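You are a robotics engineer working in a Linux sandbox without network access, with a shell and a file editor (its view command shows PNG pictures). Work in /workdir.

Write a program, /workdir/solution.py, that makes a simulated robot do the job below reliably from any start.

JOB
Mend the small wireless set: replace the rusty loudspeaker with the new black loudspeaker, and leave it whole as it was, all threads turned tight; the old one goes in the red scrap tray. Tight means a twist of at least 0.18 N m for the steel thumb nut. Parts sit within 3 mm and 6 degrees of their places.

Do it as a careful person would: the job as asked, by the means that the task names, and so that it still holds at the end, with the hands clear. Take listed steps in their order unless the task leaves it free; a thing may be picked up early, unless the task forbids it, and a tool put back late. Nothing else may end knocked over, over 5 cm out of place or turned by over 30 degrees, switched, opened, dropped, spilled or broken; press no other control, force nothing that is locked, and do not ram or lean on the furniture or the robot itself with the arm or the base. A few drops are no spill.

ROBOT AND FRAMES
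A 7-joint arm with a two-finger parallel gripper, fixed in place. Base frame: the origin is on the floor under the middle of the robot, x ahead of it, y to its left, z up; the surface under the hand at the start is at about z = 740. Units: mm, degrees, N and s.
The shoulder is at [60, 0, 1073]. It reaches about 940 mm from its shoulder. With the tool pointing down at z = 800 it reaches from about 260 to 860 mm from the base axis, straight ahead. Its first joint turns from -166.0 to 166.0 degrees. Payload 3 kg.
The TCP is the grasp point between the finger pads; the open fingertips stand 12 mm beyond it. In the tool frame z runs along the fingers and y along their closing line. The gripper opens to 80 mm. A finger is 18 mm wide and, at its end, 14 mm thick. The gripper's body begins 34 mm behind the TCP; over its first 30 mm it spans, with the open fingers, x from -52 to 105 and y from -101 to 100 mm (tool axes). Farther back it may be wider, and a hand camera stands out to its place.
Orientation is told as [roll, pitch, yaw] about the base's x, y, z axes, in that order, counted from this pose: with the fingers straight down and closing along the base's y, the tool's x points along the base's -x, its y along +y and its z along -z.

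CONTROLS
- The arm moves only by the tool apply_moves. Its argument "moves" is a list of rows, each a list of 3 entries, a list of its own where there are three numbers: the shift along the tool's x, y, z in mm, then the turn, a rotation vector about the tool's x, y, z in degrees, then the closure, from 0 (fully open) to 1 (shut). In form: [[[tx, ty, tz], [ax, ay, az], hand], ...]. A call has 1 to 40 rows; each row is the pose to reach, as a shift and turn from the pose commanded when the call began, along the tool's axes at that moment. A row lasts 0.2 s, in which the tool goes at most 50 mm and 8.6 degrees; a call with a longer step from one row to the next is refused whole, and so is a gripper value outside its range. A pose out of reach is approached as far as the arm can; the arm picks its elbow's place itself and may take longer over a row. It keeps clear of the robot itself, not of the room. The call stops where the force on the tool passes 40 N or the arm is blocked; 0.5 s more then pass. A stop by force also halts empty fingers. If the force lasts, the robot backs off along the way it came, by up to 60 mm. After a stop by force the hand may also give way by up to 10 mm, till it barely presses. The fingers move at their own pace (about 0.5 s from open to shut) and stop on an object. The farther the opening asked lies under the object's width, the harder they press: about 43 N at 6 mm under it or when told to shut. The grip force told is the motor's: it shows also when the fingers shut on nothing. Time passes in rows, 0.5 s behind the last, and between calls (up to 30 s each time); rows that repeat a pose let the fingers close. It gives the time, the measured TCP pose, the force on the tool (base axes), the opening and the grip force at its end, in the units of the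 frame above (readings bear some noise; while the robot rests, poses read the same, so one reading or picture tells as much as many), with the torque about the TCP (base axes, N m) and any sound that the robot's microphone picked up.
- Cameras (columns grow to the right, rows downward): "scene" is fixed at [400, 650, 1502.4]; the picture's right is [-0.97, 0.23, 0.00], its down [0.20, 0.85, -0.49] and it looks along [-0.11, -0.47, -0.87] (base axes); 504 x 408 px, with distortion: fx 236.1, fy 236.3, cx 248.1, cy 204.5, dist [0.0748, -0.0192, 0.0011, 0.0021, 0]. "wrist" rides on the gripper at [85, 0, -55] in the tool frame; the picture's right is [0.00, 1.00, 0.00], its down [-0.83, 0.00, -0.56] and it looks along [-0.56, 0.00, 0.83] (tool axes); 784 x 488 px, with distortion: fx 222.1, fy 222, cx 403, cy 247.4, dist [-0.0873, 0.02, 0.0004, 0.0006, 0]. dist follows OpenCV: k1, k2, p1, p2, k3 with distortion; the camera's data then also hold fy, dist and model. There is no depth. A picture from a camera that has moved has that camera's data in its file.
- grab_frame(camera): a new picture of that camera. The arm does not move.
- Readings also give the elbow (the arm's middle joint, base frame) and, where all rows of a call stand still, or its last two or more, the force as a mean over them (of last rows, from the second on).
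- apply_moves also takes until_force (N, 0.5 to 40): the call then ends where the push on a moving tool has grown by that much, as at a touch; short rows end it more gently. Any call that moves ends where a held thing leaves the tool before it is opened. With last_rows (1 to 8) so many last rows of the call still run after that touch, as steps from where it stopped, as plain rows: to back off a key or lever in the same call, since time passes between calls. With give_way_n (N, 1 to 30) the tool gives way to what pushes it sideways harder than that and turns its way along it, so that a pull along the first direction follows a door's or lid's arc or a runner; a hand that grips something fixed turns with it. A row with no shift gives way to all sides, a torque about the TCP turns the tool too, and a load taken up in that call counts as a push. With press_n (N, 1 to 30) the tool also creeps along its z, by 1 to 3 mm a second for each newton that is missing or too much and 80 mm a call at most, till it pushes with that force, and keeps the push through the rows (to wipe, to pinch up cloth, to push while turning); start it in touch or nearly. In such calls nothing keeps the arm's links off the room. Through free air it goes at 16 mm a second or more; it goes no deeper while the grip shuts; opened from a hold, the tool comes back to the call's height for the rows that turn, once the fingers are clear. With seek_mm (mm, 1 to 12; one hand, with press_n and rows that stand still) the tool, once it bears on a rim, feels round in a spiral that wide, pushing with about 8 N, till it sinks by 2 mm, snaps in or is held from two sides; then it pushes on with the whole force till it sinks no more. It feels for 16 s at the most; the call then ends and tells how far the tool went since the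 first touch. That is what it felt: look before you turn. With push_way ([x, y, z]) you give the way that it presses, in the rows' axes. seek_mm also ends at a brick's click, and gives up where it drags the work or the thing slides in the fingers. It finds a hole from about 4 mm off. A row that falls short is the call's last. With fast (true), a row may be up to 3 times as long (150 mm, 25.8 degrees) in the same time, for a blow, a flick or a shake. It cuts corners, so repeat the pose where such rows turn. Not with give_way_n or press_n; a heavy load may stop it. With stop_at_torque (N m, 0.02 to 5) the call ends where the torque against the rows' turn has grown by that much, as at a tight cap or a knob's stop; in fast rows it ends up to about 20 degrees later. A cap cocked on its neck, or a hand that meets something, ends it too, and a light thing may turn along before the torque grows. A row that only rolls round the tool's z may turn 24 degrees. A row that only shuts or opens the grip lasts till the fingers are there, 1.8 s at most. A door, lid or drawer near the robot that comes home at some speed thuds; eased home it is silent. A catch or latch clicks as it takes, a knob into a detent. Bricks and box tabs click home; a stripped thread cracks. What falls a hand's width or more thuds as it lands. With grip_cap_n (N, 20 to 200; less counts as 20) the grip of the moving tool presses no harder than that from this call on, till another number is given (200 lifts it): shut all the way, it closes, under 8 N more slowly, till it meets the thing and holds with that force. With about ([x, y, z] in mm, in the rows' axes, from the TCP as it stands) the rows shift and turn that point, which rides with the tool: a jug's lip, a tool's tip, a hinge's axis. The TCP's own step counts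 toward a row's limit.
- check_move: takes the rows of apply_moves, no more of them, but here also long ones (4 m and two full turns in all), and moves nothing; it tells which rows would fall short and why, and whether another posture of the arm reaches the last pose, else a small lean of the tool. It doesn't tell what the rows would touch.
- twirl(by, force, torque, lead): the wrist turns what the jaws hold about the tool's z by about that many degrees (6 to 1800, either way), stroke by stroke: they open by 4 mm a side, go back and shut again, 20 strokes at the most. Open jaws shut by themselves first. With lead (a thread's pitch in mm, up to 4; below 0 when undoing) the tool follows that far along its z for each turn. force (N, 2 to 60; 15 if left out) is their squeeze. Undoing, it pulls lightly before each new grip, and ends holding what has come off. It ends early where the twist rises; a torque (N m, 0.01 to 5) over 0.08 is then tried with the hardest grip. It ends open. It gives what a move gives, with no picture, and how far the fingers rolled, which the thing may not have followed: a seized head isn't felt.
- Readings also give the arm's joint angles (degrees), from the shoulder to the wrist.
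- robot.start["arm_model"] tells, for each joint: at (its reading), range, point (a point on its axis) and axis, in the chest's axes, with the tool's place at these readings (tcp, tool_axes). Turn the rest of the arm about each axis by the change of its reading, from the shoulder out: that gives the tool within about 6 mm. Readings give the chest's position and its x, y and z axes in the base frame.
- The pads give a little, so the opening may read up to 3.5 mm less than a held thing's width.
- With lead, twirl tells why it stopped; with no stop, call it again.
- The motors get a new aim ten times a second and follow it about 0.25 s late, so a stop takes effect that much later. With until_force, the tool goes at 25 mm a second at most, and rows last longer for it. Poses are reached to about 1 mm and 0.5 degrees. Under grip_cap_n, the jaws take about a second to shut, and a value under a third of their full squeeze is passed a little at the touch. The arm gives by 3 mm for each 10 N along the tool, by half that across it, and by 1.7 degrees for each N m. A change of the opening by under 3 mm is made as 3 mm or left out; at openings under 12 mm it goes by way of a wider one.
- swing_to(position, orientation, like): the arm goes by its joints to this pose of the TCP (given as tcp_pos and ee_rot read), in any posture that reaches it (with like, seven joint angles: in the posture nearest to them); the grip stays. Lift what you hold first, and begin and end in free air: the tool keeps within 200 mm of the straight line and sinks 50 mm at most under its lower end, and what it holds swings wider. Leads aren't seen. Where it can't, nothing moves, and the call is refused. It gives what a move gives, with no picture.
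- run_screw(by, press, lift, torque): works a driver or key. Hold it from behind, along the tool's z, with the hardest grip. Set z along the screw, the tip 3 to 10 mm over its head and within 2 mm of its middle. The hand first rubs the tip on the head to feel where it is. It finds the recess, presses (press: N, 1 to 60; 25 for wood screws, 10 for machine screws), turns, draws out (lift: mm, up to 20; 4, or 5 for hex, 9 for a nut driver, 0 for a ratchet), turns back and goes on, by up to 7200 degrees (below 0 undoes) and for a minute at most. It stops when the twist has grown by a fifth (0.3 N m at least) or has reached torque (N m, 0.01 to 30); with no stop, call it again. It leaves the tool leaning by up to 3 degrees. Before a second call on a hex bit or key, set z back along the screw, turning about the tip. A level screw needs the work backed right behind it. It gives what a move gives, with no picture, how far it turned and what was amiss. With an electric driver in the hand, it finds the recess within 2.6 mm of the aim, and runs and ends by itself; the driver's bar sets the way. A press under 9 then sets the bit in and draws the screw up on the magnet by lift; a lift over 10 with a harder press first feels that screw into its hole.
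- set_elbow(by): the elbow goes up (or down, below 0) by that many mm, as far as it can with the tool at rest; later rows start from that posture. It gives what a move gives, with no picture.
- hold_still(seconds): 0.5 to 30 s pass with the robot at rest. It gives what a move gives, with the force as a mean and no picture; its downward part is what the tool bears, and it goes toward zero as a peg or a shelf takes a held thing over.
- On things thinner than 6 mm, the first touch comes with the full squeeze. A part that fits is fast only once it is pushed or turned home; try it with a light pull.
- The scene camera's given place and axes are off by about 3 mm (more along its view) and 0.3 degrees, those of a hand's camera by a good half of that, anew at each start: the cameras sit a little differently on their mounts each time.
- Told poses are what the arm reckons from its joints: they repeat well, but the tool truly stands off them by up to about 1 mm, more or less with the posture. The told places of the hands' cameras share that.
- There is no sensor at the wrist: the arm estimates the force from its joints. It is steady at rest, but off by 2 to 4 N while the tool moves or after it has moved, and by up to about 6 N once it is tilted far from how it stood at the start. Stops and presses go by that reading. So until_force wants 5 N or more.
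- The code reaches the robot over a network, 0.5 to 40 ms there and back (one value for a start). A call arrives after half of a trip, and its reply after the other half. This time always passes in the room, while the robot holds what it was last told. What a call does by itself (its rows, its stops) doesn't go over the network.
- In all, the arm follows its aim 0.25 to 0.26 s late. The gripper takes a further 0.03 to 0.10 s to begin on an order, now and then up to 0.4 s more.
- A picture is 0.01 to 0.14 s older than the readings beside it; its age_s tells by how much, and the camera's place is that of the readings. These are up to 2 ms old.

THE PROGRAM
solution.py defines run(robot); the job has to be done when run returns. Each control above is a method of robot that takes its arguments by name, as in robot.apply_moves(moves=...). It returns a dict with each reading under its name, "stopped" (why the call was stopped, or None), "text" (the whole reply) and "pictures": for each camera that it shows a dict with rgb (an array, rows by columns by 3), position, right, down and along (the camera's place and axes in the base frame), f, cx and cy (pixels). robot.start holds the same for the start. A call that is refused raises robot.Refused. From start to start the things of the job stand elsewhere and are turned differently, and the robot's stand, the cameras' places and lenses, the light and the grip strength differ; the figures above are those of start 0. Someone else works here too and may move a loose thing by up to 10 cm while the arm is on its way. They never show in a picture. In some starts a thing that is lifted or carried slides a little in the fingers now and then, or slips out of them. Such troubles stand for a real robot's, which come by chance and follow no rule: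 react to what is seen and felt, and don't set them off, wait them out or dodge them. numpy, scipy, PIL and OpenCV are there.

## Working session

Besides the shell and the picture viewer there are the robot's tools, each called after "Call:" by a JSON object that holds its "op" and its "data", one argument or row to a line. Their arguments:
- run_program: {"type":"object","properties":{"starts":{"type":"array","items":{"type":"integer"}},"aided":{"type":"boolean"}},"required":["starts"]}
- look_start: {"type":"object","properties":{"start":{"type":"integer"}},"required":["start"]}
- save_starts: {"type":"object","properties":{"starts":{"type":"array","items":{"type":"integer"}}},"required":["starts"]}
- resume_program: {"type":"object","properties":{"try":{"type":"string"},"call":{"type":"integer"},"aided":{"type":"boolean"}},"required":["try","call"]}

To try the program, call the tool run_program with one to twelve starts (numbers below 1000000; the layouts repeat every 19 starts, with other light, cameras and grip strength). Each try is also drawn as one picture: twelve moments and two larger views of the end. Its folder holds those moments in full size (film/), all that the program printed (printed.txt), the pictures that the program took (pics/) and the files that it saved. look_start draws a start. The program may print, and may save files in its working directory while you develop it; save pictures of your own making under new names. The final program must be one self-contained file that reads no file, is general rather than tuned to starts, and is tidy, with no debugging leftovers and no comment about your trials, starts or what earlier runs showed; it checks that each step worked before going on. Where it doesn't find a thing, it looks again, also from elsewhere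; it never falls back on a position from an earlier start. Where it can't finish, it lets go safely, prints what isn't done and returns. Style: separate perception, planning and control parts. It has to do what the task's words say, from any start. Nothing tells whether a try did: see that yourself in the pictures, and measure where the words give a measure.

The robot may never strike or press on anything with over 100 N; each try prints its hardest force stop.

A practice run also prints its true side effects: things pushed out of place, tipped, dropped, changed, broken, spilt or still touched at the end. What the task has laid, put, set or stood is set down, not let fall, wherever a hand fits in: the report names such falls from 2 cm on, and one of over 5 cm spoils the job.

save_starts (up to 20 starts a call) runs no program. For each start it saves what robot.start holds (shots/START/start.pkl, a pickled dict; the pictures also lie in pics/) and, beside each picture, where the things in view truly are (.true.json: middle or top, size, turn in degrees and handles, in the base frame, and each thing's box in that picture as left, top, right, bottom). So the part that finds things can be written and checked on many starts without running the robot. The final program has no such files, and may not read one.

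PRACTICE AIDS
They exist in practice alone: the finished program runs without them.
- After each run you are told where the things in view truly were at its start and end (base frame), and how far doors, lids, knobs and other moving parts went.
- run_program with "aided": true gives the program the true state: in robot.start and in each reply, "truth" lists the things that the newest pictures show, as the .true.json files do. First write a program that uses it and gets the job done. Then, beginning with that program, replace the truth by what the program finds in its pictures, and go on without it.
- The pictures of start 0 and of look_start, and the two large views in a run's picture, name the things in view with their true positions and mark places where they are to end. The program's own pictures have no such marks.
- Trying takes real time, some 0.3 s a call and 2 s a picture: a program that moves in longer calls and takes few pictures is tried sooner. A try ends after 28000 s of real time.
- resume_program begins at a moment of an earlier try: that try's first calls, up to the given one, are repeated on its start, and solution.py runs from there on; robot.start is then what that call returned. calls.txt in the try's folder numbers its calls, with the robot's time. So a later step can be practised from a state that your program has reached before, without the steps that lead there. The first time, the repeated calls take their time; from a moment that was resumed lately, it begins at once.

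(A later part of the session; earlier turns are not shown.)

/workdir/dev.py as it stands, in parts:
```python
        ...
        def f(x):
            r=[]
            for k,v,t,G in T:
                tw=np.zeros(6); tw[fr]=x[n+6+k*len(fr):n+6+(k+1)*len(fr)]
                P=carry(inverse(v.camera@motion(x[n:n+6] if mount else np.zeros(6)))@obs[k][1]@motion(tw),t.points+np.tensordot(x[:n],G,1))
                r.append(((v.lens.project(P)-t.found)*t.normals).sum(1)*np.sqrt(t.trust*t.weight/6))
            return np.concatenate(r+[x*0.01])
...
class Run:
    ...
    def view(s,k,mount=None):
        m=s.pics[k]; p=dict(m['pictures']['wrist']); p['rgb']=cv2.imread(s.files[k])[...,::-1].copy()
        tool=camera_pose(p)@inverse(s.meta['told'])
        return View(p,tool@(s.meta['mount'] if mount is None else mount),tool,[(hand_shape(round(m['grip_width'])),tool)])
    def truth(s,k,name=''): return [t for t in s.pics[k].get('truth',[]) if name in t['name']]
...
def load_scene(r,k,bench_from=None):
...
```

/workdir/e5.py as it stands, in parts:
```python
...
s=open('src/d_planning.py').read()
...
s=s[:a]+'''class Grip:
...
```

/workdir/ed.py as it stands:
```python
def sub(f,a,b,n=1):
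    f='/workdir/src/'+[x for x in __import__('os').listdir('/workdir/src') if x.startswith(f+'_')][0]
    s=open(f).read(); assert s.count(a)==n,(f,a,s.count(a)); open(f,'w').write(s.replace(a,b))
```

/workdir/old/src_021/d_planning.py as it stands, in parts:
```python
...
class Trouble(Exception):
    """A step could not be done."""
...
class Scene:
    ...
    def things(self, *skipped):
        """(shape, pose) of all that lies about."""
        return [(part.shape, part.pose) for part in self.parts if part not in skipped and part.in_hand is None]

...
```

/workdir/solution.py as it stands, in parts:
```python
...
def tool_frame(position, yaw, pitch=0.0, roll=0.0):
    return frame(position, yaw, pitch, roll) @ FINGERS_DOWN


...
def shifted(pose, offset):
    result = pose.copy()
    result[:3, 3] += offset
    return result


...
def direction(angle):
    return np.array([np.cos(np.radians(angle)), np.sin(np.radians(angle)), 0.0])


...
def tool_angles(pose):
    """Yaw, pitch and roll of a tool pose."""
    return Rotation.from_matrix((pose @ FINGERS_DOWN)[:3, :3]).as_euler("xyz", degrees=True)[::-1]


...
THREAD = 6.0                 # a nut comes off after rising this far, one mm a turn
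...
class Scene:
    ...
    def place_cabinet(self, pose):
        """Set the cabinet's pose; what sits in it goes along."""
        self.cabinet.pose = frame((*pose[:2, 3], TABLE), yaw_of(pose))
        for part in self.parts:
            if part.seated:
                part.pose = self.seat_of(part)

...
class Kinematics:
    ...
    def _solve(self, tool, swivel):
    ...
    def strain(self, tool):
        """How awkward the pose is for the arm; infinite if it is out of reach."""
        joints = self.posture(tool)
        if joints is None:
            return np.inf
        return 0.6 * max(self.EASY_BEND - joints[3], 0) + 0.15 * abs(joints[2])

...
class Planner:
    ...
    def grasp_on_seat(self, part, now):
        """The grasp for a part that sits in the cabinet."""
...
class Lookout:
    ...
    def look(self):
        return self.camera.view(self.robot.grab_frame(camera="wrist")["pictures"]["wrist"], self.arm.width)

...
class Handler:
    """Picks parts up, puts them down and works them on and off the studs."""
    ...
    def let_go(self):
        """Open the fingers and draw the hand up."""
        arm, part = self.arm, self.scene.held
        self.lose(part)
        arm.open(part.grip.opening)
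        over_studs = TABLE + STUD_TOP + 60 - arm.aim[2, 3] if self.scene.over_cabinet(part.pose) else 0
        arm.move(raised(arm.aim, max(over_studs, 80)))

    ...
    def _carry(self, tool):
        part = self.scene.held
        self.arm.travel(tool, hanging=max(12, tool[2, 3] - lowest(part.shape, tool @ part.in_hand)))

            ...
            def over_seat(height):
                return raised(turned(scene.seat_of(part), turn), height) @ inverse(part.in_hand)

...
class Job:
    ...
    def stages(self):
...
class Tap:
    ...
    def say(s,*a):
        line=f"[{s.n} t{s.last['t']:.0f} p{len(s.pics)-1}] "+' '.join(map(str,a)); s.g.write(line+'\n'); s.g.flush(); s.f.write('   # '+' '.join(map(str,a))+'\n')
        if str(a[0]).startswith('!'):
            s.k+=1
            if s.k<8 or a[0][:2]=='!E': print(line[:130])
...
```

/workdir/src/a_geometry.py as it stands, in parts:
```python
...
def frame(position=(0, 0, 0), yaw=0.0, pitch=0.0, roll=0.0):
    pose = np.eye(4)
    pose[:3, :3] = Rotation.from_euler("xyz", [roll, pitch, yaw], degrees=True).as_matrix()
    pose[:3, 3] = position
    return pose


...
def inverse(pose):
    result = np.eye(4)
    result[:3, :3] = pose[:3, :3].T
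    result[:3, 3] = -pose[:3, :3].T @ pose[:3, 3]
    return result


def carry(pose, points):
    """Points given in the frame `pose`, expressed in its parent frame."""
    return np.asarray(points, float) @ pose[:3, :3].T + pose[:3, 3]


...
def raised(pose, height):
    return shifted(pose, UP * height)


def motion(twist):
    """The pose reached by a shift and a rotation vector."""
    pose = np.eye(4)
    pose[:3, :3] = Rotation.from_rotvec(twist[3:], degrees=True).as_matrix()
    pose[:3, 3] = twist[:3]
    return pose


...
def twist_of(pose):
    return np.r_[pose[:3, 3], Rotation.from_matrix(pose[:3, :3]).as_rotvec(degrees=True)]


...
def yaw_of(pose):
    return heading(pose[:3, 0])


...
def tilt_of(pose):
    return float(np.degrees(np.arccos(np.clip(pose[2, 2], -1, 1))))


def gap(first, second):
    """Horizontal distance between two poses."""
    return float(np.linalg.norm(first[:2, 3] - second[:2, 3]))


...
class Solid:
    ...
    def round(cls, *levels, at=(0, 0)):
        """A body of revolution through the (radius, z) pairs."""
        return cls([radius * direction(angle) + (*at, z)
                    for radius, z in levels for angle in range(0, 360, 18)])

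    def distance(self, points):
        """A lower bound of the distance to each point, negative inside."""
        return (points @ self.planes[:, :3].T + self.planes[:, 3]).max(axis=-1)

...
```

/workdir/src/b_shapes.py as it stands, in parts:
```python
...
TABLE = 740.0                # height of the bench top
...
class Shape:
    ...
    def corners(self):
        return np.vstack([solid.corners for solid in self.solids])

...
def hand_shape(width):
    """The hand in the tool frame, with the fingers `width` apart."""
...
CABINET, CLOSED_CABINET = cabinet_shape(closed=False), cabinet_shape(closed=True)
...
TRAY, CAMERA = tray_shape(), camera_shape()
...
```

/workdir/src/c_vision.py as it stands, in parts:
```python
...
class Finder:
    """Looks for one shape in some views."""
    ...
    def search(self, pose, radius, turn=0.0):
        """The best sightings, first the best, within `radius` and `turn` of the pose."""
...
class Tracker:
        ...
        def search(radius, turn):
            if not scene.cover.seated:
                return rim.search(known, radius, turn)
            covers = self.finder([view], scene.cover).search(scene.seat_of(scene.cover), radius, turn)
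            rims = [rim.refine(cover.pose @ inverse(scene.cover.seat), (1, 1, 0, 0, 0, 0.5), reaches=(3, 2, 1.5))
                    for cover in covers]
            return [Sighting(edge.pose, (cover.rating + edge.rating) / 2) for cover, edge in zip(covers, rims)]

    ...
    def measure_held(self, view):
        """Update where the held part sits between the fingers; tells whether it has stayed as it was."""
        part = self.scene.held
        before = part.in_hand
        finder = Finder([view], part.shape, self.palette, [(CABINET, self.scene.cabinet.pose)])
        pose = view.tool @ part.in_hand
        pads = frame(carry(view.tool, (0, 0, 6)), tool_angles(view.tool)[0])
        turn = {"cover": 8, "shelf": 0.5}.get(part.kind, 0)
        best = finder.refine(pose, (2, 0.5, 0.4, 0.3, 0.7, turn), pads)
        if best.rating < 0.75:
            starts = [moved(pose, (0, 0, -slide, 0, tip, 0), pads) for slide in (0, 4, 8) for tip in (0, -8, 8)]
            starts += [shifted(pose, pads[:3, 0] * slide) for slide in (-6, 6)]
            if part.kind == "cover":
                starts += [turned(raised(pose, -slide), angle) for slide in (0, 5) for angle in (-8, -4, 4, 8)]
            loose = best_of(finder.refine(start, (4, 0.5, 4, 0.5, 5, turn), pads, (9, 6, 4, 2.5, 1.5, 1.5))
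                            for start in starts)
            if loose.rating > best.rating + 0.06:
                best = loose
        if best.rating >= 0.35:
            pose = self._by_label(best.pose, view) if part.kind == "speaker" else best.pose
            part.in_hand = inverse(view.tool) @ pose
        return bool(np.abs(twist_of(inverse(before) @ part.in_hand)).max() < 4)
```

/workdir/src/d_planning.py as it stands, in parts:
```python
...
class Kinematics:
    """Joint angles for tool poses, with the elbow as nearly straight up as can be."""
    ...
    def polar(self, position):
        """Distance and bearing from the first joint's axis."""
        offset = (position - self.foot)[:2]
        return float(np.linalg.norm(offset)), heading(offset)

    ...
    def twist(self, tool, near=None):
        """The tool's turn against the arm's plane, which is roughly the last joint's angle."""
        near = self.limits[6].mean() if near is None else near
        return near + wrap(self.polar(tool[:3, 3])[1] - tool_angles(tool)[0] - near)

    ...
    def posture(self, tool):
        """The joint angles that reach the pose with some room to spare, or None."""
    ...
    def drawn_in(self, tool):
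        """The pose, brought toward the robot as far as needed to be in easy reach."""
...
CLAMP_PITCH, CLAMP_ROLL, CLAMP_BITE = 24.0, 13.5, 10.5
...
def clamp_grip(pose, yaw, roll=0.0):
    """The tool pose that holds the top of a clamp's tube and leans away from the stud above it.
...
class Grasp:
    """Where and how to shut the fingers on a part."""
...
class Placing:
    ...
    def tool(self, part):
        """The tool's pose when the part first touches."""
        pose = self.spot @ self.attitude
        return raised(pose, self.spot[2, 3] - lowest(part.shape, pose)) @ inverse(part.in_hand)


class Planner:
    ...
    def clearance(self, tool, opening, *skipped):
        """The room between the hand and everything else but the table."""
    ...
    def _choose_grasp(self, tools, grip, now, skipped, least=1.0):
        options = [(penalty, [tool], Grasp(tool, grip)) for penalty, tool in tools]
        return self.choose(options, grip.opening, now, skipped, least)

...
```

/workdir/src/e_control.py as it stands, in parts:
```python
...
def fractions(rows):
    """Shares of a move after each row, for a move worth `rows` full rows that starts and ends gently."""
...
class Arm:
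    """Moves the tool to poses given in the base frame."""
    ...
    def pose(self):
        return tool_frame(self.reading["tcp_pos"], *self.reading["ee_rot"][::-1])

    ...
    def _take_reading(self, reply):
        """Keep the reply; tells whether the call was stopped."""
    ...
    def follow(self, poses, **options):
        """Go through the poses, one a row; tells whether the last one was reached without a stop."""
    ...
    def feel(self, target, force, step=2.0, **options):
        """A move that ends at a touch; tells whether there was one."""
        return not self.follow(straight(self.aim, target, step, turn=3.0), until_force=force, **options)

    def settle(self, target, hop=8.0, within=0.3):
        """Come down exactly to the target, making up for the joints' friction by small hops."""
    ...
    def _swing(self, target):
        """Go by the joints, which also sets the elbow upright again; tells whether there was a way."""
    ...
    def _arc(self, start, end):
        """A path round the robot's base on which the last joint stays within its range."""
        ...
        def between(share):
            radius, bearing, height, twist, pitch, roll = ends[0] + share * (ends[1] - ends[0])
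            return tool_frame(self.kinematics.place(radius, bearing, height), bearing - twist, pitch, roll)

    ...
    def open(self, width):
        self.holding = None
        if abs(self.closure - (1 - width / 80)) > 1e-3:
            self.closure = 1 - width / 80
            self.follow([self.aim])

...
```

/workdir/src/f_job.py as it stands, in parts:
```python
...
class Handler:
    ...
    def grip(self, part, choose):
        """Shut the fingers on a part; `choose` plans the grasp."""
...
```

View /workdir/v/a.png

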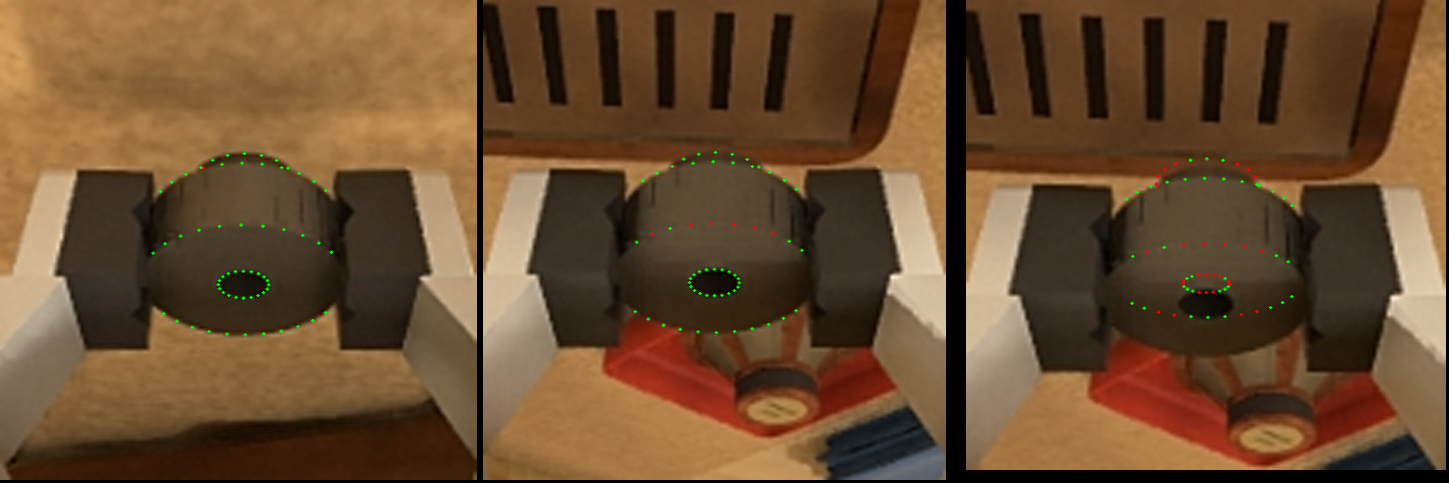

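```bash
cd /workdir && cat > t7.py <<'EOF'
# replay measure_held on all recorded pictures with a held part; compare with the truth
from dev import *
from multiprocessing import Pool
TRUE={'nut':'steel thumb nut','cover':'midget back cover','shelf':'plywood shelf','clamp':'white speaker clamp','speaker':'loudspeaker'}
def job(a):
    n,st=a; r=Run(n,st); out=[]; prev=None
    for k in range(len(r.pics)):
        if not any(p[2] is not None for p in r.pics[k]['parts']): prev=None; continue
        v=r.view(k); sc,t,p=load_scene(r,k); h=sc.held
        if prev is not None and prev[0]==h.name: h.in_hand=prev[1]
        R=[]; f=Finder.refine
        def g(s,*a,**kw):
            x=f(s,*a,**kw); R.append(x.rating); return x
        Finder.refine=g; ok=t.measure_held(v); Finder.refine=f
        prev=(h.name,h.in_hand)
        P=v.tool@h.in_hand; c=carry(P,(0,0,h.shape.corners[:,2].max()/2))
        T=[x for x in r.pics[k]['truth'] if TRUE[h.kind] in x['name'] and 'centre' in x and 'goal' not in x['name']]
        if T:
            x=min(T,key=lambda x:np.linalg.norm(c-x['centre'])); out.append((n,st,k,h.kind,R[0],max(R),len(R),ok,*(c-x['centre']),tilt_of(P)-x['tilt']))
    return out
if __name__=='__main__':
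    runs=[(int(d.split('/')[-1][:3]),int(d.split('start')[-1])) for n in sys.argv[1:] for d in glob.glob(f'runs/{int(n):03d}_*')]
    cv2.setNumThreads(1)
    O=sum(Pool(8).map(job,runs),[])
    for kind in TRUE:
        A=np.array([o[4:] for o in O if o[3]==kind],float)
        print(kind,len(A),'rating pct',np.percentile(A[:,0],[0,5,50]),'loose share',(A[:,2]>1).mean().round(2),'err mean',A[:,4:].mean(0),'sd',A[:,4:].std(0))
    for o in O:
        if np.abs(o[8:]).max()>2.6 or not o[7]: print(o[:4],np.round(o[4:],2))
EOF
nproc; python3 - <<'EOF'
from ed import sub
sub('c','finder = Finder([view], part.shape, self.palette, [(CABINET, self.scene.cabinet.pose)])','finder = Finder([view], part.shape, others=[(CABINET, self.scene.cabinet.pose)])')
EOF
time OMP_NUM_THREADS=1 OPENBLAS_NUM_THREADS=1 python3 t7.py 28 24
```

```text
2
nut 155 rating pct [0.24 0.63 0.78] loose share 0.31 err mean [-0.07 -0.35  0.25 -0.1 ] sd [0.79 0.84 0.54 0.55]
cover 75 rating pct [0.11 0.9  0.98] loose share 0.03 err mean [ 0.01 -0.17  0.38  0.18] sd [0.77 0.69 0.56 0.14]
shelf 78 rating pct [0.16 0.7  0.9 ] loose share 0.09 err mean [-0.19 -0.18  0.41  0.11] sd [0.68 0.77 0.56 0.25]
clamp 152 rating pct [0.48 0.72 0.8 ] loose share 0.12 err mean [-0.12 -0.38  0.41 -0.12] sd [0.75 0.74 0.59 0.5 ]
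speaker 103 rating pct [0.34 0.61 0.69] loose share 1.0 err mean [-0.04 -0.39  0.35  0.14] sd [0.64 0.75 0.64 0.56]
(28, 1, 38, 'clamp') [ 0.48  0.86 12.    0.    0.38  1.27  0.6  -0.51]
(28, 1, 45, 'speaker') [ 0.34  0.69 12.    0.    0.46  0.18  0.61 -0.26]
(28, 5, 33, 'clamp') [ 0.56  0.86 12.    0.    0.18  0.67  1.23  0.06]
(28, 12, 70, 'shelf') [ 0.4   0.84 12.    0.   -0.09 -1.27  0.16  0.37]
(28, 10, 23, 'cover') [ 0.11  0.97 20.    0.    0.77  0.27  0.86 -0.16]
(28, 8, 29, 'shelf') [ 0.16  0.98 12.    0.   -0.75 -0.14  0.82  0.39]
(28, 4, 17, 'nut') [ 0.24  0.74 12.    0.    1.07 -0.17  0.55  1.54]
(28, 4, 29, 'shelf') [ 0.37  0.71 12.    0.    0.59 -0.79 -0.07  0.23]
(28, 13, 16, 'nut') [ 0.84  0.84  1.    1.    0.28 -2.73 -0.16  0.22]
(24, 14, 22, 'cover') [ 0.37  0.99 20.    0.    0.25  0.35  0.36  0.35]
real	0m52.512s
user	1m12.919s
sys	0m1.122s
```

```bash
cd /workdir && cat > t8.py <<'EOF'
from dev import *
K=Kinematics(pickle.load(open('shots/0/start.pkl','rb')))
print(K.limits.T)
Kinematics.LEAST_BEND=20
def cab(n):
    for f in glob.glob(f'shots/{n}/pics/*.true.json'):
        T=json.load(open(f)); T=T if isinstance(T,list) else T.get('things',T)
        for t in T:
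            if t['name']=='midget back cover' and 'centre' in t: return frame((*t['centre'][:2],TABLE),t['yaw'])
for n in range(19):
    C=cab(n); s=f'{n:2d} {C[:2,3]} {yaw_of(C):5.0f} '
    for u in (-1,1):
        P=C@frame((u*72,0,14)); out=yaw_of(C)+(0 if u>0 else 180); s+=f' | r{K.polar(P[:3,3])[0]:.0f}'
        for side in (-1,1):
            a=clamp_grip(P,out-side*125,side*13.5)[0]; b=raised(clamp_grip(P,out-side*125)[0],21); c=raised(b,95)
            J=[K.posture(x) for x in (a,b,c)]
            s+='  ['+' '.join('--' if j is None else f'{j[3]:.0f}' for j in J)+'] '+('' if J[0] is None else f'J7 {J[0][6]:.0f}')+f' tw{K.twist(a):.0f}'
    print(s)
EOF
python3 t8.py; for d in 026_start21 026_start43 027_start48; do python3 -c "
from dev import *
r=Run(int('$d'[:3]),'$d'.split('start')[1]); print('$d',[ (t['centre'],t['yaw']) for t in r.truth(3,'back cover')])"; done
```

```text
[[-164.  -99. -164.    6. -164.  -33. -209.]
 [ 164.   99.  164.  174.  164.  179.  119.]]
 0 [713. 219.]  -103  | r729  [102 103 106] J7 -197 tw-179  [81 65 65] J7 44 tw71 | r654  [74 72 71] J7 -0 tw-9  [98 109 111] J7 -84 tw-118
 1 [612. 245.]   -93  | r640  [114 124 126] J7 108 tw-182  [104 95 95] J7 32 tw67 | r575  [101 99 98] J7 0 tw-14  [118 126 129] J7 -79 tw-124
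 2 [655. 246.]   -81  | r664  [109 117 120] J7 109 tw-196  [92 82 81] J7 28 tw54 | r631  [90 84 83] J7 -11 tw-27  [110 117 121] J7 -91 tw-137
 3 [613. 419.]   -52  | r696  [99 104 --] J7 106 tw-210  [74 62 60] J7 22 tw40 | r699  [75 61 60] J7 -24 tw-41  [99 106 109] J7 -107 tw-151
 4 [683. 217.]   -30  | r615  [104 115 116] J7 75 tw109  [85 86 85] J7 -8 tw-1 | r709  [91 79 79] J7 -47 tw-80  [104 106 110] J7 -142 tw-190
 5 [768. 233.]   -69  | r745  [85 92 --] J7 110 tw-213  [46 -- --] J7 26 tw37 | r752  [48 -- --] J7 -30 tw-43  [85 94 96] J7 -115 tw-153
 6 [773. 213.]   -68  | r741  [85 92 --] J7 108 tw-215  [47 -- --] J7 24 tw35 | r754  [50 -- --] J7 -32 tw-45  [85 94 96] J7 -117 tw-155
 7 [777. 295.]   -62  | r772  [75 84 --] J7 112 tw-216  [-- -- --]  tw34 | r786  [-- -- --]  tw-45  [75 84 87] J7 -122 tw-156
 8 [552. 225.]   -49  | r525  [130 135 141] J7 78 tw-225  [116 113 112] J7 3 tw26 | r566  [117 110 110] J7 -21 tw-58  [127 -- 139] J7 -93 tw-168
 9 [730. 262.]   -47  | r696  [91 102 104] J7 93 tw128  [61 52 50] J7 9 tw19 | r749  [68 43 42] J7 -41 tw-61  [91 98 100] J7 -130 tw-172
10 [631. 227.]  -109  | r664  [118 117 120] J7 -173 tw-170  [103 93 93] J7 42 tw80 | r570  [98 99 98] J7 9 tw0  [114 124 126] J7 -72 tw-109
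11 [712. 166.]    -3  | r604  [93 106 106] J7 55 tw74  [85 94 93] J7 -31 tw-35 | r742  [92 82 84] J7 -72 tw-109  [95 93 94] J7 98 tw-220
12 [545. 192.]   -45  | r497  [134 139 144] J7 73 tw128  [120 118 117] J7 -1 tw19 | r554  [122 115 115] J7 -23 tw-65  [128 139 143] J7 -92 tw-175
13 [655. 400.]    10  | r652  [81 97 97] J7 62 tw81  [66 77 76] J7 -26 tw-28 | r783  [78 62 64] J7 -74 tw-103  [86 81 --] J7 -184 tw-213
14 [ 661. -213.]   -81  | r607  [110 120 122] J7 81 tw122  [92 89 88] J7 0 tw12 | r675  [96 84 84] J7 -37 tw-68  [109 116 118] J7 -122 tw-179
15 [511. 366.]   -42  | r574  [123 128 133] J7 86 tw-217  [107 102 101] J7 10 tw33 | r596  [108 100 100] J7 -20 tw-50  [121 125 132] J7 -96 tw-160
16 [616. 335.]   -75  | r673  [106 115 118] J7 106 tw-193  [91 80 80] J7 30 tw56 | r633  [88 83 82] J7 -9 tw-25  [109 117 120] J7 -90 tw-135
17 [575. 325.]     2  | r548  [112 123 124] J7 61 tw88  [102 106 106] J7 -22 tw-21 | r672  [106 98 99] J7 -52 tw-97  [-- 112 --]  tw-208
18 [707. 244.]   -13  | r633  [92 106 106] J7 67 tw92  [75 81 80] J7 -19 tw-18 | r752  [84 70 71] J7 -62 tw-94  [97 -- --] J7 -186 tw-204
026_start21 [([655.0, 246.0, 848.0], -81.0)]
026_start43 [([768.0, 233.0, 848.0], -69.0)]
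027_start48 [([631.0, 227.0, 848.0], -109.0)]
```

```bash
cd /workdir && ls runs/028_start5; sed -n 212,217p runs/028_start5/calls.txt | cut -c1-400; python3 - <<'EOF'
import re,glob,numpy as np
# largest differences between commanded aim and reached pose are not logged; list stop reasons instead
from collections import Counter
C=Counter()
for f in glob.glob('runs/028_*/calls.log'):
    for l in open(f):
        m=re.search(r'J\[[^\]]*\] (.+)',l)
        if m: C[re.sub(r'[\d.]+','N',m.group(1))[:90]]+=1
for k,v in C.most_common(): print(v,k)
EOF
```

```text
bench.pkl
calls.log
calls.txt
film
film.png
meta.pkl
pics
printed.txt
solution.py
steps.log
212 358.7 s apply_moves
213 359.6 s apply_moves
214 365.2 s apply_moves
215 365.2 s grab_frame
216 369.1 s apply_moves
217 375.6 s apply_moves
221 stopped in row N: the force on the tool changed by as much as was asked; the commanded pos
61 stopped in row N: the torque grew by the amount asked; the commanded pose is now the measu
8 stopped in row N: the force on the tool changed by as much as was asked; the commanded po
4 stopped in row N: the torque grew by the amount asked; the commanded pose is now the meas
1 stopped in row N: the held thing left the tool; the commanded pose is now the measured on
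```

```bash
cd /workdir && python3 - <<'EOF'
from ed import sub
# --- kinematics
sub('d','for swivel in (0, -20, 20):','for swivel in (0, -20, 20, -40, 40):')
# --- swept fingers
sub('b','''def hand_shape(width):
    """The hand in the tool frame, with the fingers `width` apart."""''','''def hand_shape(width, sweep=0.0):
    """The hand in the tool frame with the fingers `width` apart, and the room they cross in shutting by `sweep`."""''')
sub('b','for x in (-half, half) for y in (inner, outer)]))','for x in (-half, half) for y in (inner - sweep / 2, outer)]))')
sub('d','''        self.height, self.opening, self.width = height, opening, width
''','''        self.height, self.opening, self.width = height, opening, width
        self.hand = hand_shape(opening, opening - (width or 16))
''')
sub('d','''    def clearance(self, tool, opening, *skipped):
        """The room between the hand and everything else but the table."""
        clouds = [carry(pose, shape.cloud) for shape, pose in self.scene.things(*skipped)
                  if gap(pose, tool) < shape.extent + 150 + 250 * np.hypot(*tool[:2, 2])]
        points = carry(inverse(tool), np.vstack(clouds + [self.scene.bench.clutter]))
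        points = points[(np.abs(points[:, :2]).max(axis=1) < 140) & (np.abs(points[:, 2] + 130) < 175)]
        if not len(points):
            return 30.0
        return min(30.0, hand_shape(opening).distance(points).min(), CAMERA.distance(points).min())

    def choose(self, options, opening, now, skipped=(), least=1.0):''','''    def clearance(self, tool, grip, *skipped):
        """The room between the hand and everything else but the table.

        Unknown things may well be flat, so they never leave less than the least room that a grasp needs.
        """
        def room(points):
            points = carry(inverse(tool), points)
            points = points[(np.abs(points[:, :2]).max(axis=1) < 140) & (np.abs(points[:, 2] + 130) < 175)]
            return min(shape.distance(points).min(initial=30.0) for shape in (grip.hand, CAMERA))

        rooms = [room(carry(pose, shape.cloud)) for shape, pose in self.scene.things(*skipped)
                 if gap(pose, tool) < shape.extent + 150 + 250 * np.hypot(*tool[:2, 2])]
        return min([max(room(self.scene.bench.clutter), 1.5), *rooms])

    def choose(self, options, grip, now, skipped=(), least=1.0):''')
sub('d','self.clearance(tool, opening, *skipped) for tool in tools','self.clearance(tool, grip, *skipped) for tool in tools')
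sub('d','''        options = [(penalty, [tool], Grasp(tool, grip)) for penalty, tool in tools]
        return self.choose(options, grip.opening, now, skipped, least)

    # ---- grasps: each helper gives (penalty, tool pose) pairs -----------------
''','''        options = [(penalty, poses, Grasp(poses[0], grip)) for penalty, *poses in tools]
        return self.choose(options, grip, now, skipped, least)

    # ---- grasps: each helper gives (penalty, tool pose) pairs ---------------
''')
sub('d','''            tools = [(2 * abs(swing - 125), clamp_grip(part.pose, outward - side * swing, side * CLAMP_ROLL)[0])
                     for side in (-1, 1) for swing in (125, 121, 129)]''','''            tools = [(2 * abs(swing - 125), clamp_grip(part.pose, outward - side * swing, side * CLAMP_ROLL)[0],
                      clamp_grip(raised(part.pose, 20), outward - side * swing)[0])
                     for side in (-1, 1) for swing in (125, 121, 129)]''')
sub('d','''        options = [(penalty, [tool, to_seat @ tool], Grasp(tool, grip)) for penalty, tool in tools
                   if self.clearance(tool, grip.opening, part) > 1]
        return self.choose(options, grip.opening, now, [part], least=-2.0)''','''        tools = [(penalty, tool, to_seat @ tool) for penalty, tool in tools if self.clearance(tool, grip, part) > 1]
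        return self._choose_grasp(tools, grip, now, [part], least=-2.0)''')
sub('d','choice = self.choose(options, part.grip.opening, now, least=1.0 if small else -2.0)','choice = self.choose(options, part.grip, now, least=1.0 if small else -2.0)')
sub('d','return self.choose(options, part.grip.opening, now)','return self.choose(options, part.grip, now)')
sub('d','placing = self.choose(options, part.grip.opening, now, least=least)','placing = self.choose(options, part.grip, now, least=least)')
# --- margin round unknown things
sub('c','''        self.bare = on_top & ~taken & (footprints | (seen > 0))
        self.mat = self.bare & (tan <= 0.5 * seen) & ~footprints
        cluttered = taken & (cv2.erode(on_top.astype(np.uint8), np.ones((7, 7))) > 0)
''','''        cluttered = taken & (cv2.erode(on_top.astype(np.uint8), np.ones((7, 7))) > 0)
        aloof = cv2.distanceTransform((~cluttered).astype(np.uint8), cv2.DIST_L2, 5) * self.CELL > 27
        self.bare = on_top & ~taken & aloof & (footprints | (seen > 0))
        self.mat = self.bare & (tan <= 0.5 * seen) & ~footprints
''')
# --- control
sub('e','''    def _take_reading(self, reply):
        """Keep the reply; tells whether the call was stopped."""
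        self.reading = reply
        if reply["stopped"]:
            self.aim = self.pose
''','''    def _take_reading(self, reply):
        """Keep the reply; tells whether the call was stopped or fell short."""
        self.reading = reply
        lag = twist_of(inverse(self.aim) @ self.pose)
        short = bool(reply["stopped"]) or np.linalg.norm(lag[:3]) > 7 or np.linalg.norm(lag[3:]) > 4.5
        if short:
            self.aim = self.pose
''')
sub('e','''        return bool(reply["stopped"])

''','''        return short

''')
sub('e','''        self._insist(self.follow(straight(self.aim, target, step) + [target]), target)

    def _insist(self, finished, target):
        if not finished or np.linalg.norm(self.pose[:3, 3] - target[:3, 3]) > 8:
            self.aim = self.pose
            raise Trouble("the arm was stopped on its way")
''','''        self._pass(straight(self.aim, target, step) + [target])

    def _pass(self, poses):
        if not self.follow(poses):
            raise Trouble("the arm was stopped on its way")
''')
sub('e','''            self._insist(self.follow(poses), first)
''','''            self._pass(poses)
''')
sub('e','''            self._insist(self.follow(poses + [target]), target)
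''','''            self._pass(poses + [target])
''')
sub('e','''        self._insist(not self._take_reading(reply), target)
        return True
''','''        if self._take_reading(reply):
            raise Trouble("the arm was stopped on its way")
        return True
''')
sub('e','''        """A path round the robot's base on which the last joint stays within its range."""''','''        """A path round the robot's base that stays in reach and within the range of the last joint."""''')
sub('e','''        samples = [between(share) for share in np.linspace(0, 1, 21)]
        steps = np.array([twist_of(inverse(a) @ b) for a, b in zip(samples, samples[1:])])
        rows = 20 * max(np.linalg.norm(steps[:, :3], axis=1).max() / 44, np.linalg.norm(steps[:, 3:], axis=1).max() / 8.2)
        return [between(share) for share in fractions(rows)]
''','''        return along([start, *(self.kinematics.drawn_in(between(share)) for share in np.linspace(0, 1, 21)[1:-1]), end],
                     44.0, 8.2)
''')
sub('e','''def straight(start, end, step=40.0, turn=8.0):
    twist = twist_of(inverse(start) @ end)
    rows = max(np.linalg.norm(twist[:3]) / step, np.linalg.norm(twist[3:]) / turn)
    return [start @ motion(twist * share) for share in fractions(rows)]
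''','''def along(corners, step, turn):
    """Poses, one a row, on the path through the corners; a row goes at most `step` mm and `turn` degrees."""
    legs = np.array([twist_of(inverse(a) @ b) for a, b in zip(corners, corners[1:])])
    rows = np.maximum(np.linalg.norm(legs[:, :3], axis=1) / step, np.linalg.norm(legs[:, 3:], axis=1) / turn) + 1e-6
    places = np.interp(fractions(rows.sum()) * rows.sum(), np.r_[0, np.cumsum(rows)], np.arange(len(corners)))
    return [corners[k] @ motion(legs[k] * (place - k))
            for place, k in zip(places, np.minimum(places.astype(int), len(legs) - 1))]


def straight(start, end, step=40.0, turn=8.0):
    return along([start, end], step, turn)
''')
EOF
grep -n "def drawn_in" -A8 src/d_planning.py
```

```text
72:    def drawn_in(self, tool):
73-        """The pose, brought toward the robot as far as needed to be in easy reach."""
74-        inward = -direction(self.polar(tool[:3, 3])[1])
75-        for distance in range(0, 400, 10):
76-            if self.strain(shifted(tool, inward * distance)) < 7:
77-                return shifted(tool, inward * distance)
78-        raise Trouble("a viewpoint is out of reach")
79-
80-
```

```bash
cd /workdir && python3 - <<'EOF'
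from ed import sub
sub('d','''        for distance in range(0, 400, 10):
            if self.strain(shifted(tool, inward * distance)) < 7:
                return shifted(tool, inward * distance)
        raise Trouble("a viewpoint is out of reach")
''','''        for distance in range(0, 400, 10):
            joints = self._solve(shifted(tool, inward * distance), 0)
            if joints is not None and joints[3] > self.LEAST_BEND + 6:
                return shifted(tool, inward * distance)
        raise Trouble("a pose is out of reach")
''')
sub('e','''    def _take_reading(self, reply):
        """Keep the reply; tells whether the call was stopped or fell short."""
        self.reading = reply
        lag = twist_of(inverse(self.aim) @ self.pose)
        short = bool(reply["stopped"]) or np.linalg.norm(lag[:3]) > 7 or np.linalg.norm(lag[3:]) > 4.5
''','''    def _take_reading(self, reply):
        """Keep the reply; tells whether the call was stopped or fell short."""
        before, self.reading = self.pose, reply
        miss = twist_of(inverse(self.aim) @ self.pose)
        short = (bool(reply["stopped"]) or np.linalg.norm(miss[3:]) > 4.5
                 or np.linalg.norm(miss[:3]) > 7 + 0.02 * gap(before, self.pose))
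''')
sub('e','''        if self.kinematics.posture(last) is None:
            last = self.kinematics.drawn_in(last)
''','''        if self.kinematics.posture(last) is None:
            last = self.kinematics.drawn_in(last)
        posture = self.kinematics.posture(last)
        if posture is None:
            raise Trouble("a pose is out of reach")
''')
sub('e','''        if self.holding or not self._swing(last):
            poses += self._arc(first, last)
''','''        if self.holding or not self._swing(last, posture):
            poses += self._arc(first, last, posture)
''')
sub('e','def _swing(self, target):','def _swing(self, target, posture):')
sub('e','like=self.kinematics.posture(target).tolist())','like=posture.tolist())')
sub('e','def _arc(self, start, end):','def _arc(self, start, end, posture):')
sub('e','''        postures = self.reading["joint angles"], self.kinematics.posture(end)
''','''        postures = self.reading["joint angles"], posture
''')
sub('f','''        entry = 4.0 if part.kind == "speaker" else top
        self._carry(over_seat(top + 12))
        if entry < top and arm.feel(over_seat(entry + 12), 9, step=5):
            raise Trouble(f"something is in the way of the {part.name}")
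        tool = self._thread(over_seat, entry)
        if part.kind == "nut":
            arm.feel(raised(tool, THREAD - 3), 6, step=1.5)
        elif part.kind != "speaker" and not arm.feel(raised(tool, short + 6), 14, step=5):
            arm.feel(raised(tool, short or -4), 7, step=1.5)
        self.let_go()

    def _thread(self, over_seat, entry):
        """Feel the held part past the height at which it has to be lined up; returns the tool's pose at the seat."""
''','''        self._carry(over_seat(top + 12))
        if part.kind == "speaker":
            self._nestle(over_seat)
        elif part.kind == "nut":
            arm.feel(raised(self._thread(over_seat, top), THREAD - 3), 6, step=1.5)
        else:
            tool = self._thread(over_seat, top)
            if not arm.feel(raised(tool, short + 6), 14, step=5):
                arm.feel(raised(tool, short or -4), 7, step=1.5)
        self.let_go()

    def _nestle(self, over_seat):
        """Lower the held loudspeaker and rub it round under a light push, so that it sinks into its rim."""
        arm = self.arm
        if not arm.feel(over_seat(16), 9, step=5):
            self.tracker.measure_held(self.lookout.look())
            arm.settle(over_seat(7))
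            arm.feel(over_seat(-4), 6, step=1.5)
        height = arm.pose[2, 3] - over_seat(0)[2, 3]
        if height > 6:
            raise Trouble("something is in the way of the loudspeaker")
        pressed = over_seat(min(height - 1.5, 0))
        arm.follow([shifted(pressed, 2.8 * direction(angle)) for angle in range(0, 361, 24)] + [pressed] * 2)

    def _thread(self, over_seat, entry):
        """Feel the held part over the ends of the studs; returns the tool's pose at the seat."""
''')
sub('z','''            if name=='grab_frame':''','''            if name=='apply_moves' and not rep['stopped'] and 'short' in rep0['text']: s.say('!text',rep0['text'][:300].replace('\\n',' '))
            if name=='grab_frame':''')
EOF
cat test.sh; cat > tests/offset.py <<'EOF'

def main(job,tap):
    f=Handler._nestle
    def g(self,over_seat):
        a=np.random.default_rng().uniform(0,360); off=2.4*direction(a); tap.say('!offset',off)
        n=tap.n
        f(self,lambda h:shifted(over_seat(h),off))
        tap.say('!nestled',self.arm.pose[:3,3]-over_seat(0)[:3,3])
    Handler._nestle=g
    for _,stage in job.stages(): stage()
    print('mended')
EOF
./test.sh offset && python3 -m py_compile solution.py && python3 - <<'EOF'
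# offline: clamp grasps and carry paths in all layouts
from dev import *
exec(open('src/e_control.py').read())
r=Run(28,5); sc,t,pl=load_scene(r,32); K=pl.kinematics
def cab(n):
    for f in glob.glob(f'shots/{n}/pics/*.true.json'):
        T=json.load(open(f)); T=T if isinstance(T,list) else T.get('things',T)
        for t in T:
            if t['name']=='midget back cover' and 'centre' in t: return frame((*t['centre'][:2],TABLE),t['yaw'])
sc.bench.clutter=sc.bench.clutter[:0]
sc.parts=[p for p in sc.parts if p.seated or p is sc.cabinet]
for n in range(19):
    sc.place_cabinet(cab(n)); s=f'{n:2d}'
    for p in sc.parts:
        if p.kind=='clamp':
            t0=time.time(); g=pl.grasp_on_seat(p,tool_frame((500,200,1000),0))
            lv=raised(clamp_grip(p.pose,tool_angles(g.tool)[0])[0],116); J=K.posture(lv)
            a=Arm.__new__(Arm); a.kinematics=K; a.reading={'joint angles':J}
            worst=0
            for end in (tool_frame(K.place(700,-10,937),-10+d,24) for d in (0,90,180)):
                P=a._arc(lv,end,K.posture(end)) if K.posture(end) is not None else []
                for x,y in zip([lv]+P,P):
                    d=twist_of(inverse(x)@y); worst=max(worst,np.linalg.norm(d[:3])/50,np.linalg.norm(d[3:])/8.6); assert K._solve(y,0) is not None
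            s+=f' | {K.posture(g.tool).round()} {J.round()[[2,3,6]]} {worst:.2f} {time.time()-t0:.1f}s'
    print(s)
EOF
```

```text
#!/bin/bash
cd /workdir; ./build.sh; cat tests/$1.py >> solution.py; python3 -m py_compile solution.py
2229 solution.py
 0 | [18. 52.  0. 81. 37. 50. 44.] [ 0. 65. 58.] 0.94 0.2s | [ 18.  54.   0.  74. -16.  75.  -0.] [ 0. 71. -7.] 0.95 0.1s
 1 | [ 24.  39.   0. 104.  42.  43.  33.] [ 0. 94. 50.] 0.93 0.1s | [ 23.  39.   0. 101. -19.  63.   0.] [  0.  98. -10.] 0.94 0.1s
 2 | [22. 45.  0. 92. 34. 53. 28.] [ 0. 81. 42.] 0.95 0.1s | [ 22.  46.   0.  90. -24.  64. -10.] [  0.  83. -21.] 0.91 0.1s
 3 | [37. 55.  0. 74. 27. 66. 22.] [ 0. 60. 33.] 0.92 0.2s | [ 37.  55.   0.  75. -28.  65. -24.] [  0.  60. -34.] 0.93 0.1s
 4 | [21. 48.  0. 85. 12. 72. -8.] [ 0. 85. -1.] 0.93 0.1s | [ 19.  47.   0.  91. -42.  41. -47.] [  0.  79. -63.] 0.93 0.1s
 5 | [ 20.  51.   0.  85.  41.  40. 110.] [-40.  93. 109.] 0.95 0.2s | [  16.   51.    0.   85.  -41.   37. -115.] [   0.   96. -134.] 0.93 0.1s
 6 | [ 18.  51.   0.  85.  40.  42. 108.] [-40.  94. 106.] 0.94 0.2s | [  14.   51.    0.   85.  -42.   36. -117.] [   0.   96. -137.] 0.93 0.2s
 7 | [ 23.  57.   0.  74.  37.  46. 112.] [-40.  85. 108.] 0.95 0.4s | [  20.   57.    0.   75.  -38.   39. -122.] [   0.   87. -140.] 0.92 0.1s
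 8 | [ 26.  31.   0. 116.  26.  54.   3.] [  0. 112.  18.] 0.95 0.1s | [ 23.  32.   0. 117. -42.  43. -21.] [  0. 110. -40.] 0.90 0.1s
 9 | [22. 61.  0. 61. 19. 79.  9.] [ 0. 50. 16.] 0.94 0.1s | [  17.   49.    0.   91.  -44.   24. -130.] [   0.  100. -164.] 0.92 0.1s
10 | [ 22.  41.   0. 103.  46.  38.  42.] [ 0. 93. 60.] 0.93 0.1s | [ 20.  41.   0.  98. -13.  66.   9.] [ 0. 98.  0.] 0.94 0.2s
11 | [ 17.  48.   0.  85.  -2.  75. -31.] [  0.  93. -26.] 0.91 0.2s | [ 14.  48.   0.  92. -45.  25. -72.] [  0.  84. -87.] 0.95 0.1s
12 | [ 24.  29.   0. 120.  23.  53.  -1.] [  0. 117.  13.] 0.93 0.1s | [ 20.  30.   0. 122. -47.  39. -23.] [  0. 115. -44.] 0.94 0.1s
13 | [ 36.  58.   0.  66.   1.  83. -26.] [  0.  76. -22.] 0.93 0.1s | [ 34.  56.   0.  78. -39.  33. -74.] [  0.  64. -86.] 0.93 0.1s
14 | [-18.  45.   0.  92.  18.  67.   0.] [ 0. 88.  9.] 0.95 0.1s | [-20.  44.   0.  96. -40.  46. -37.] [  0.  85. -53.] 0.91 0.1s
15 | [ 40.  37.   0. 107.  28.  55.  10.] [  0. 101.  24.] 0.91 0.2s | [ 38.  37.   0. 108. -36.  49. -20.] [  0. 100. -36.] 0.91 0.2s
16 | [31. 46.  0. 91. 35. 53. 30.] [ 0. 79. 44.] 0.92 0.1s | [ 30.  47.   0.  88. -23.  65.  -9.] [  0.  82. -19.] 0.92 0.1s
17 | [ 35.  39.   0. 102.   4.  67. -22.] [  0. 106. -15.] 0.93 0.1s | [ 31.  40.   0. 106. -53.  27. -52.] [  0.  99. -73.] 0.93 0.1s
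18 | [ 23.  53.   0.  75.   5.  79. -19.] [  0.  80. -14.] 0.92 0.1s | [ 21.  52.   0.  84. -41.  36. -62.] [  0.  71. -76.] 0.94 0.1s
```

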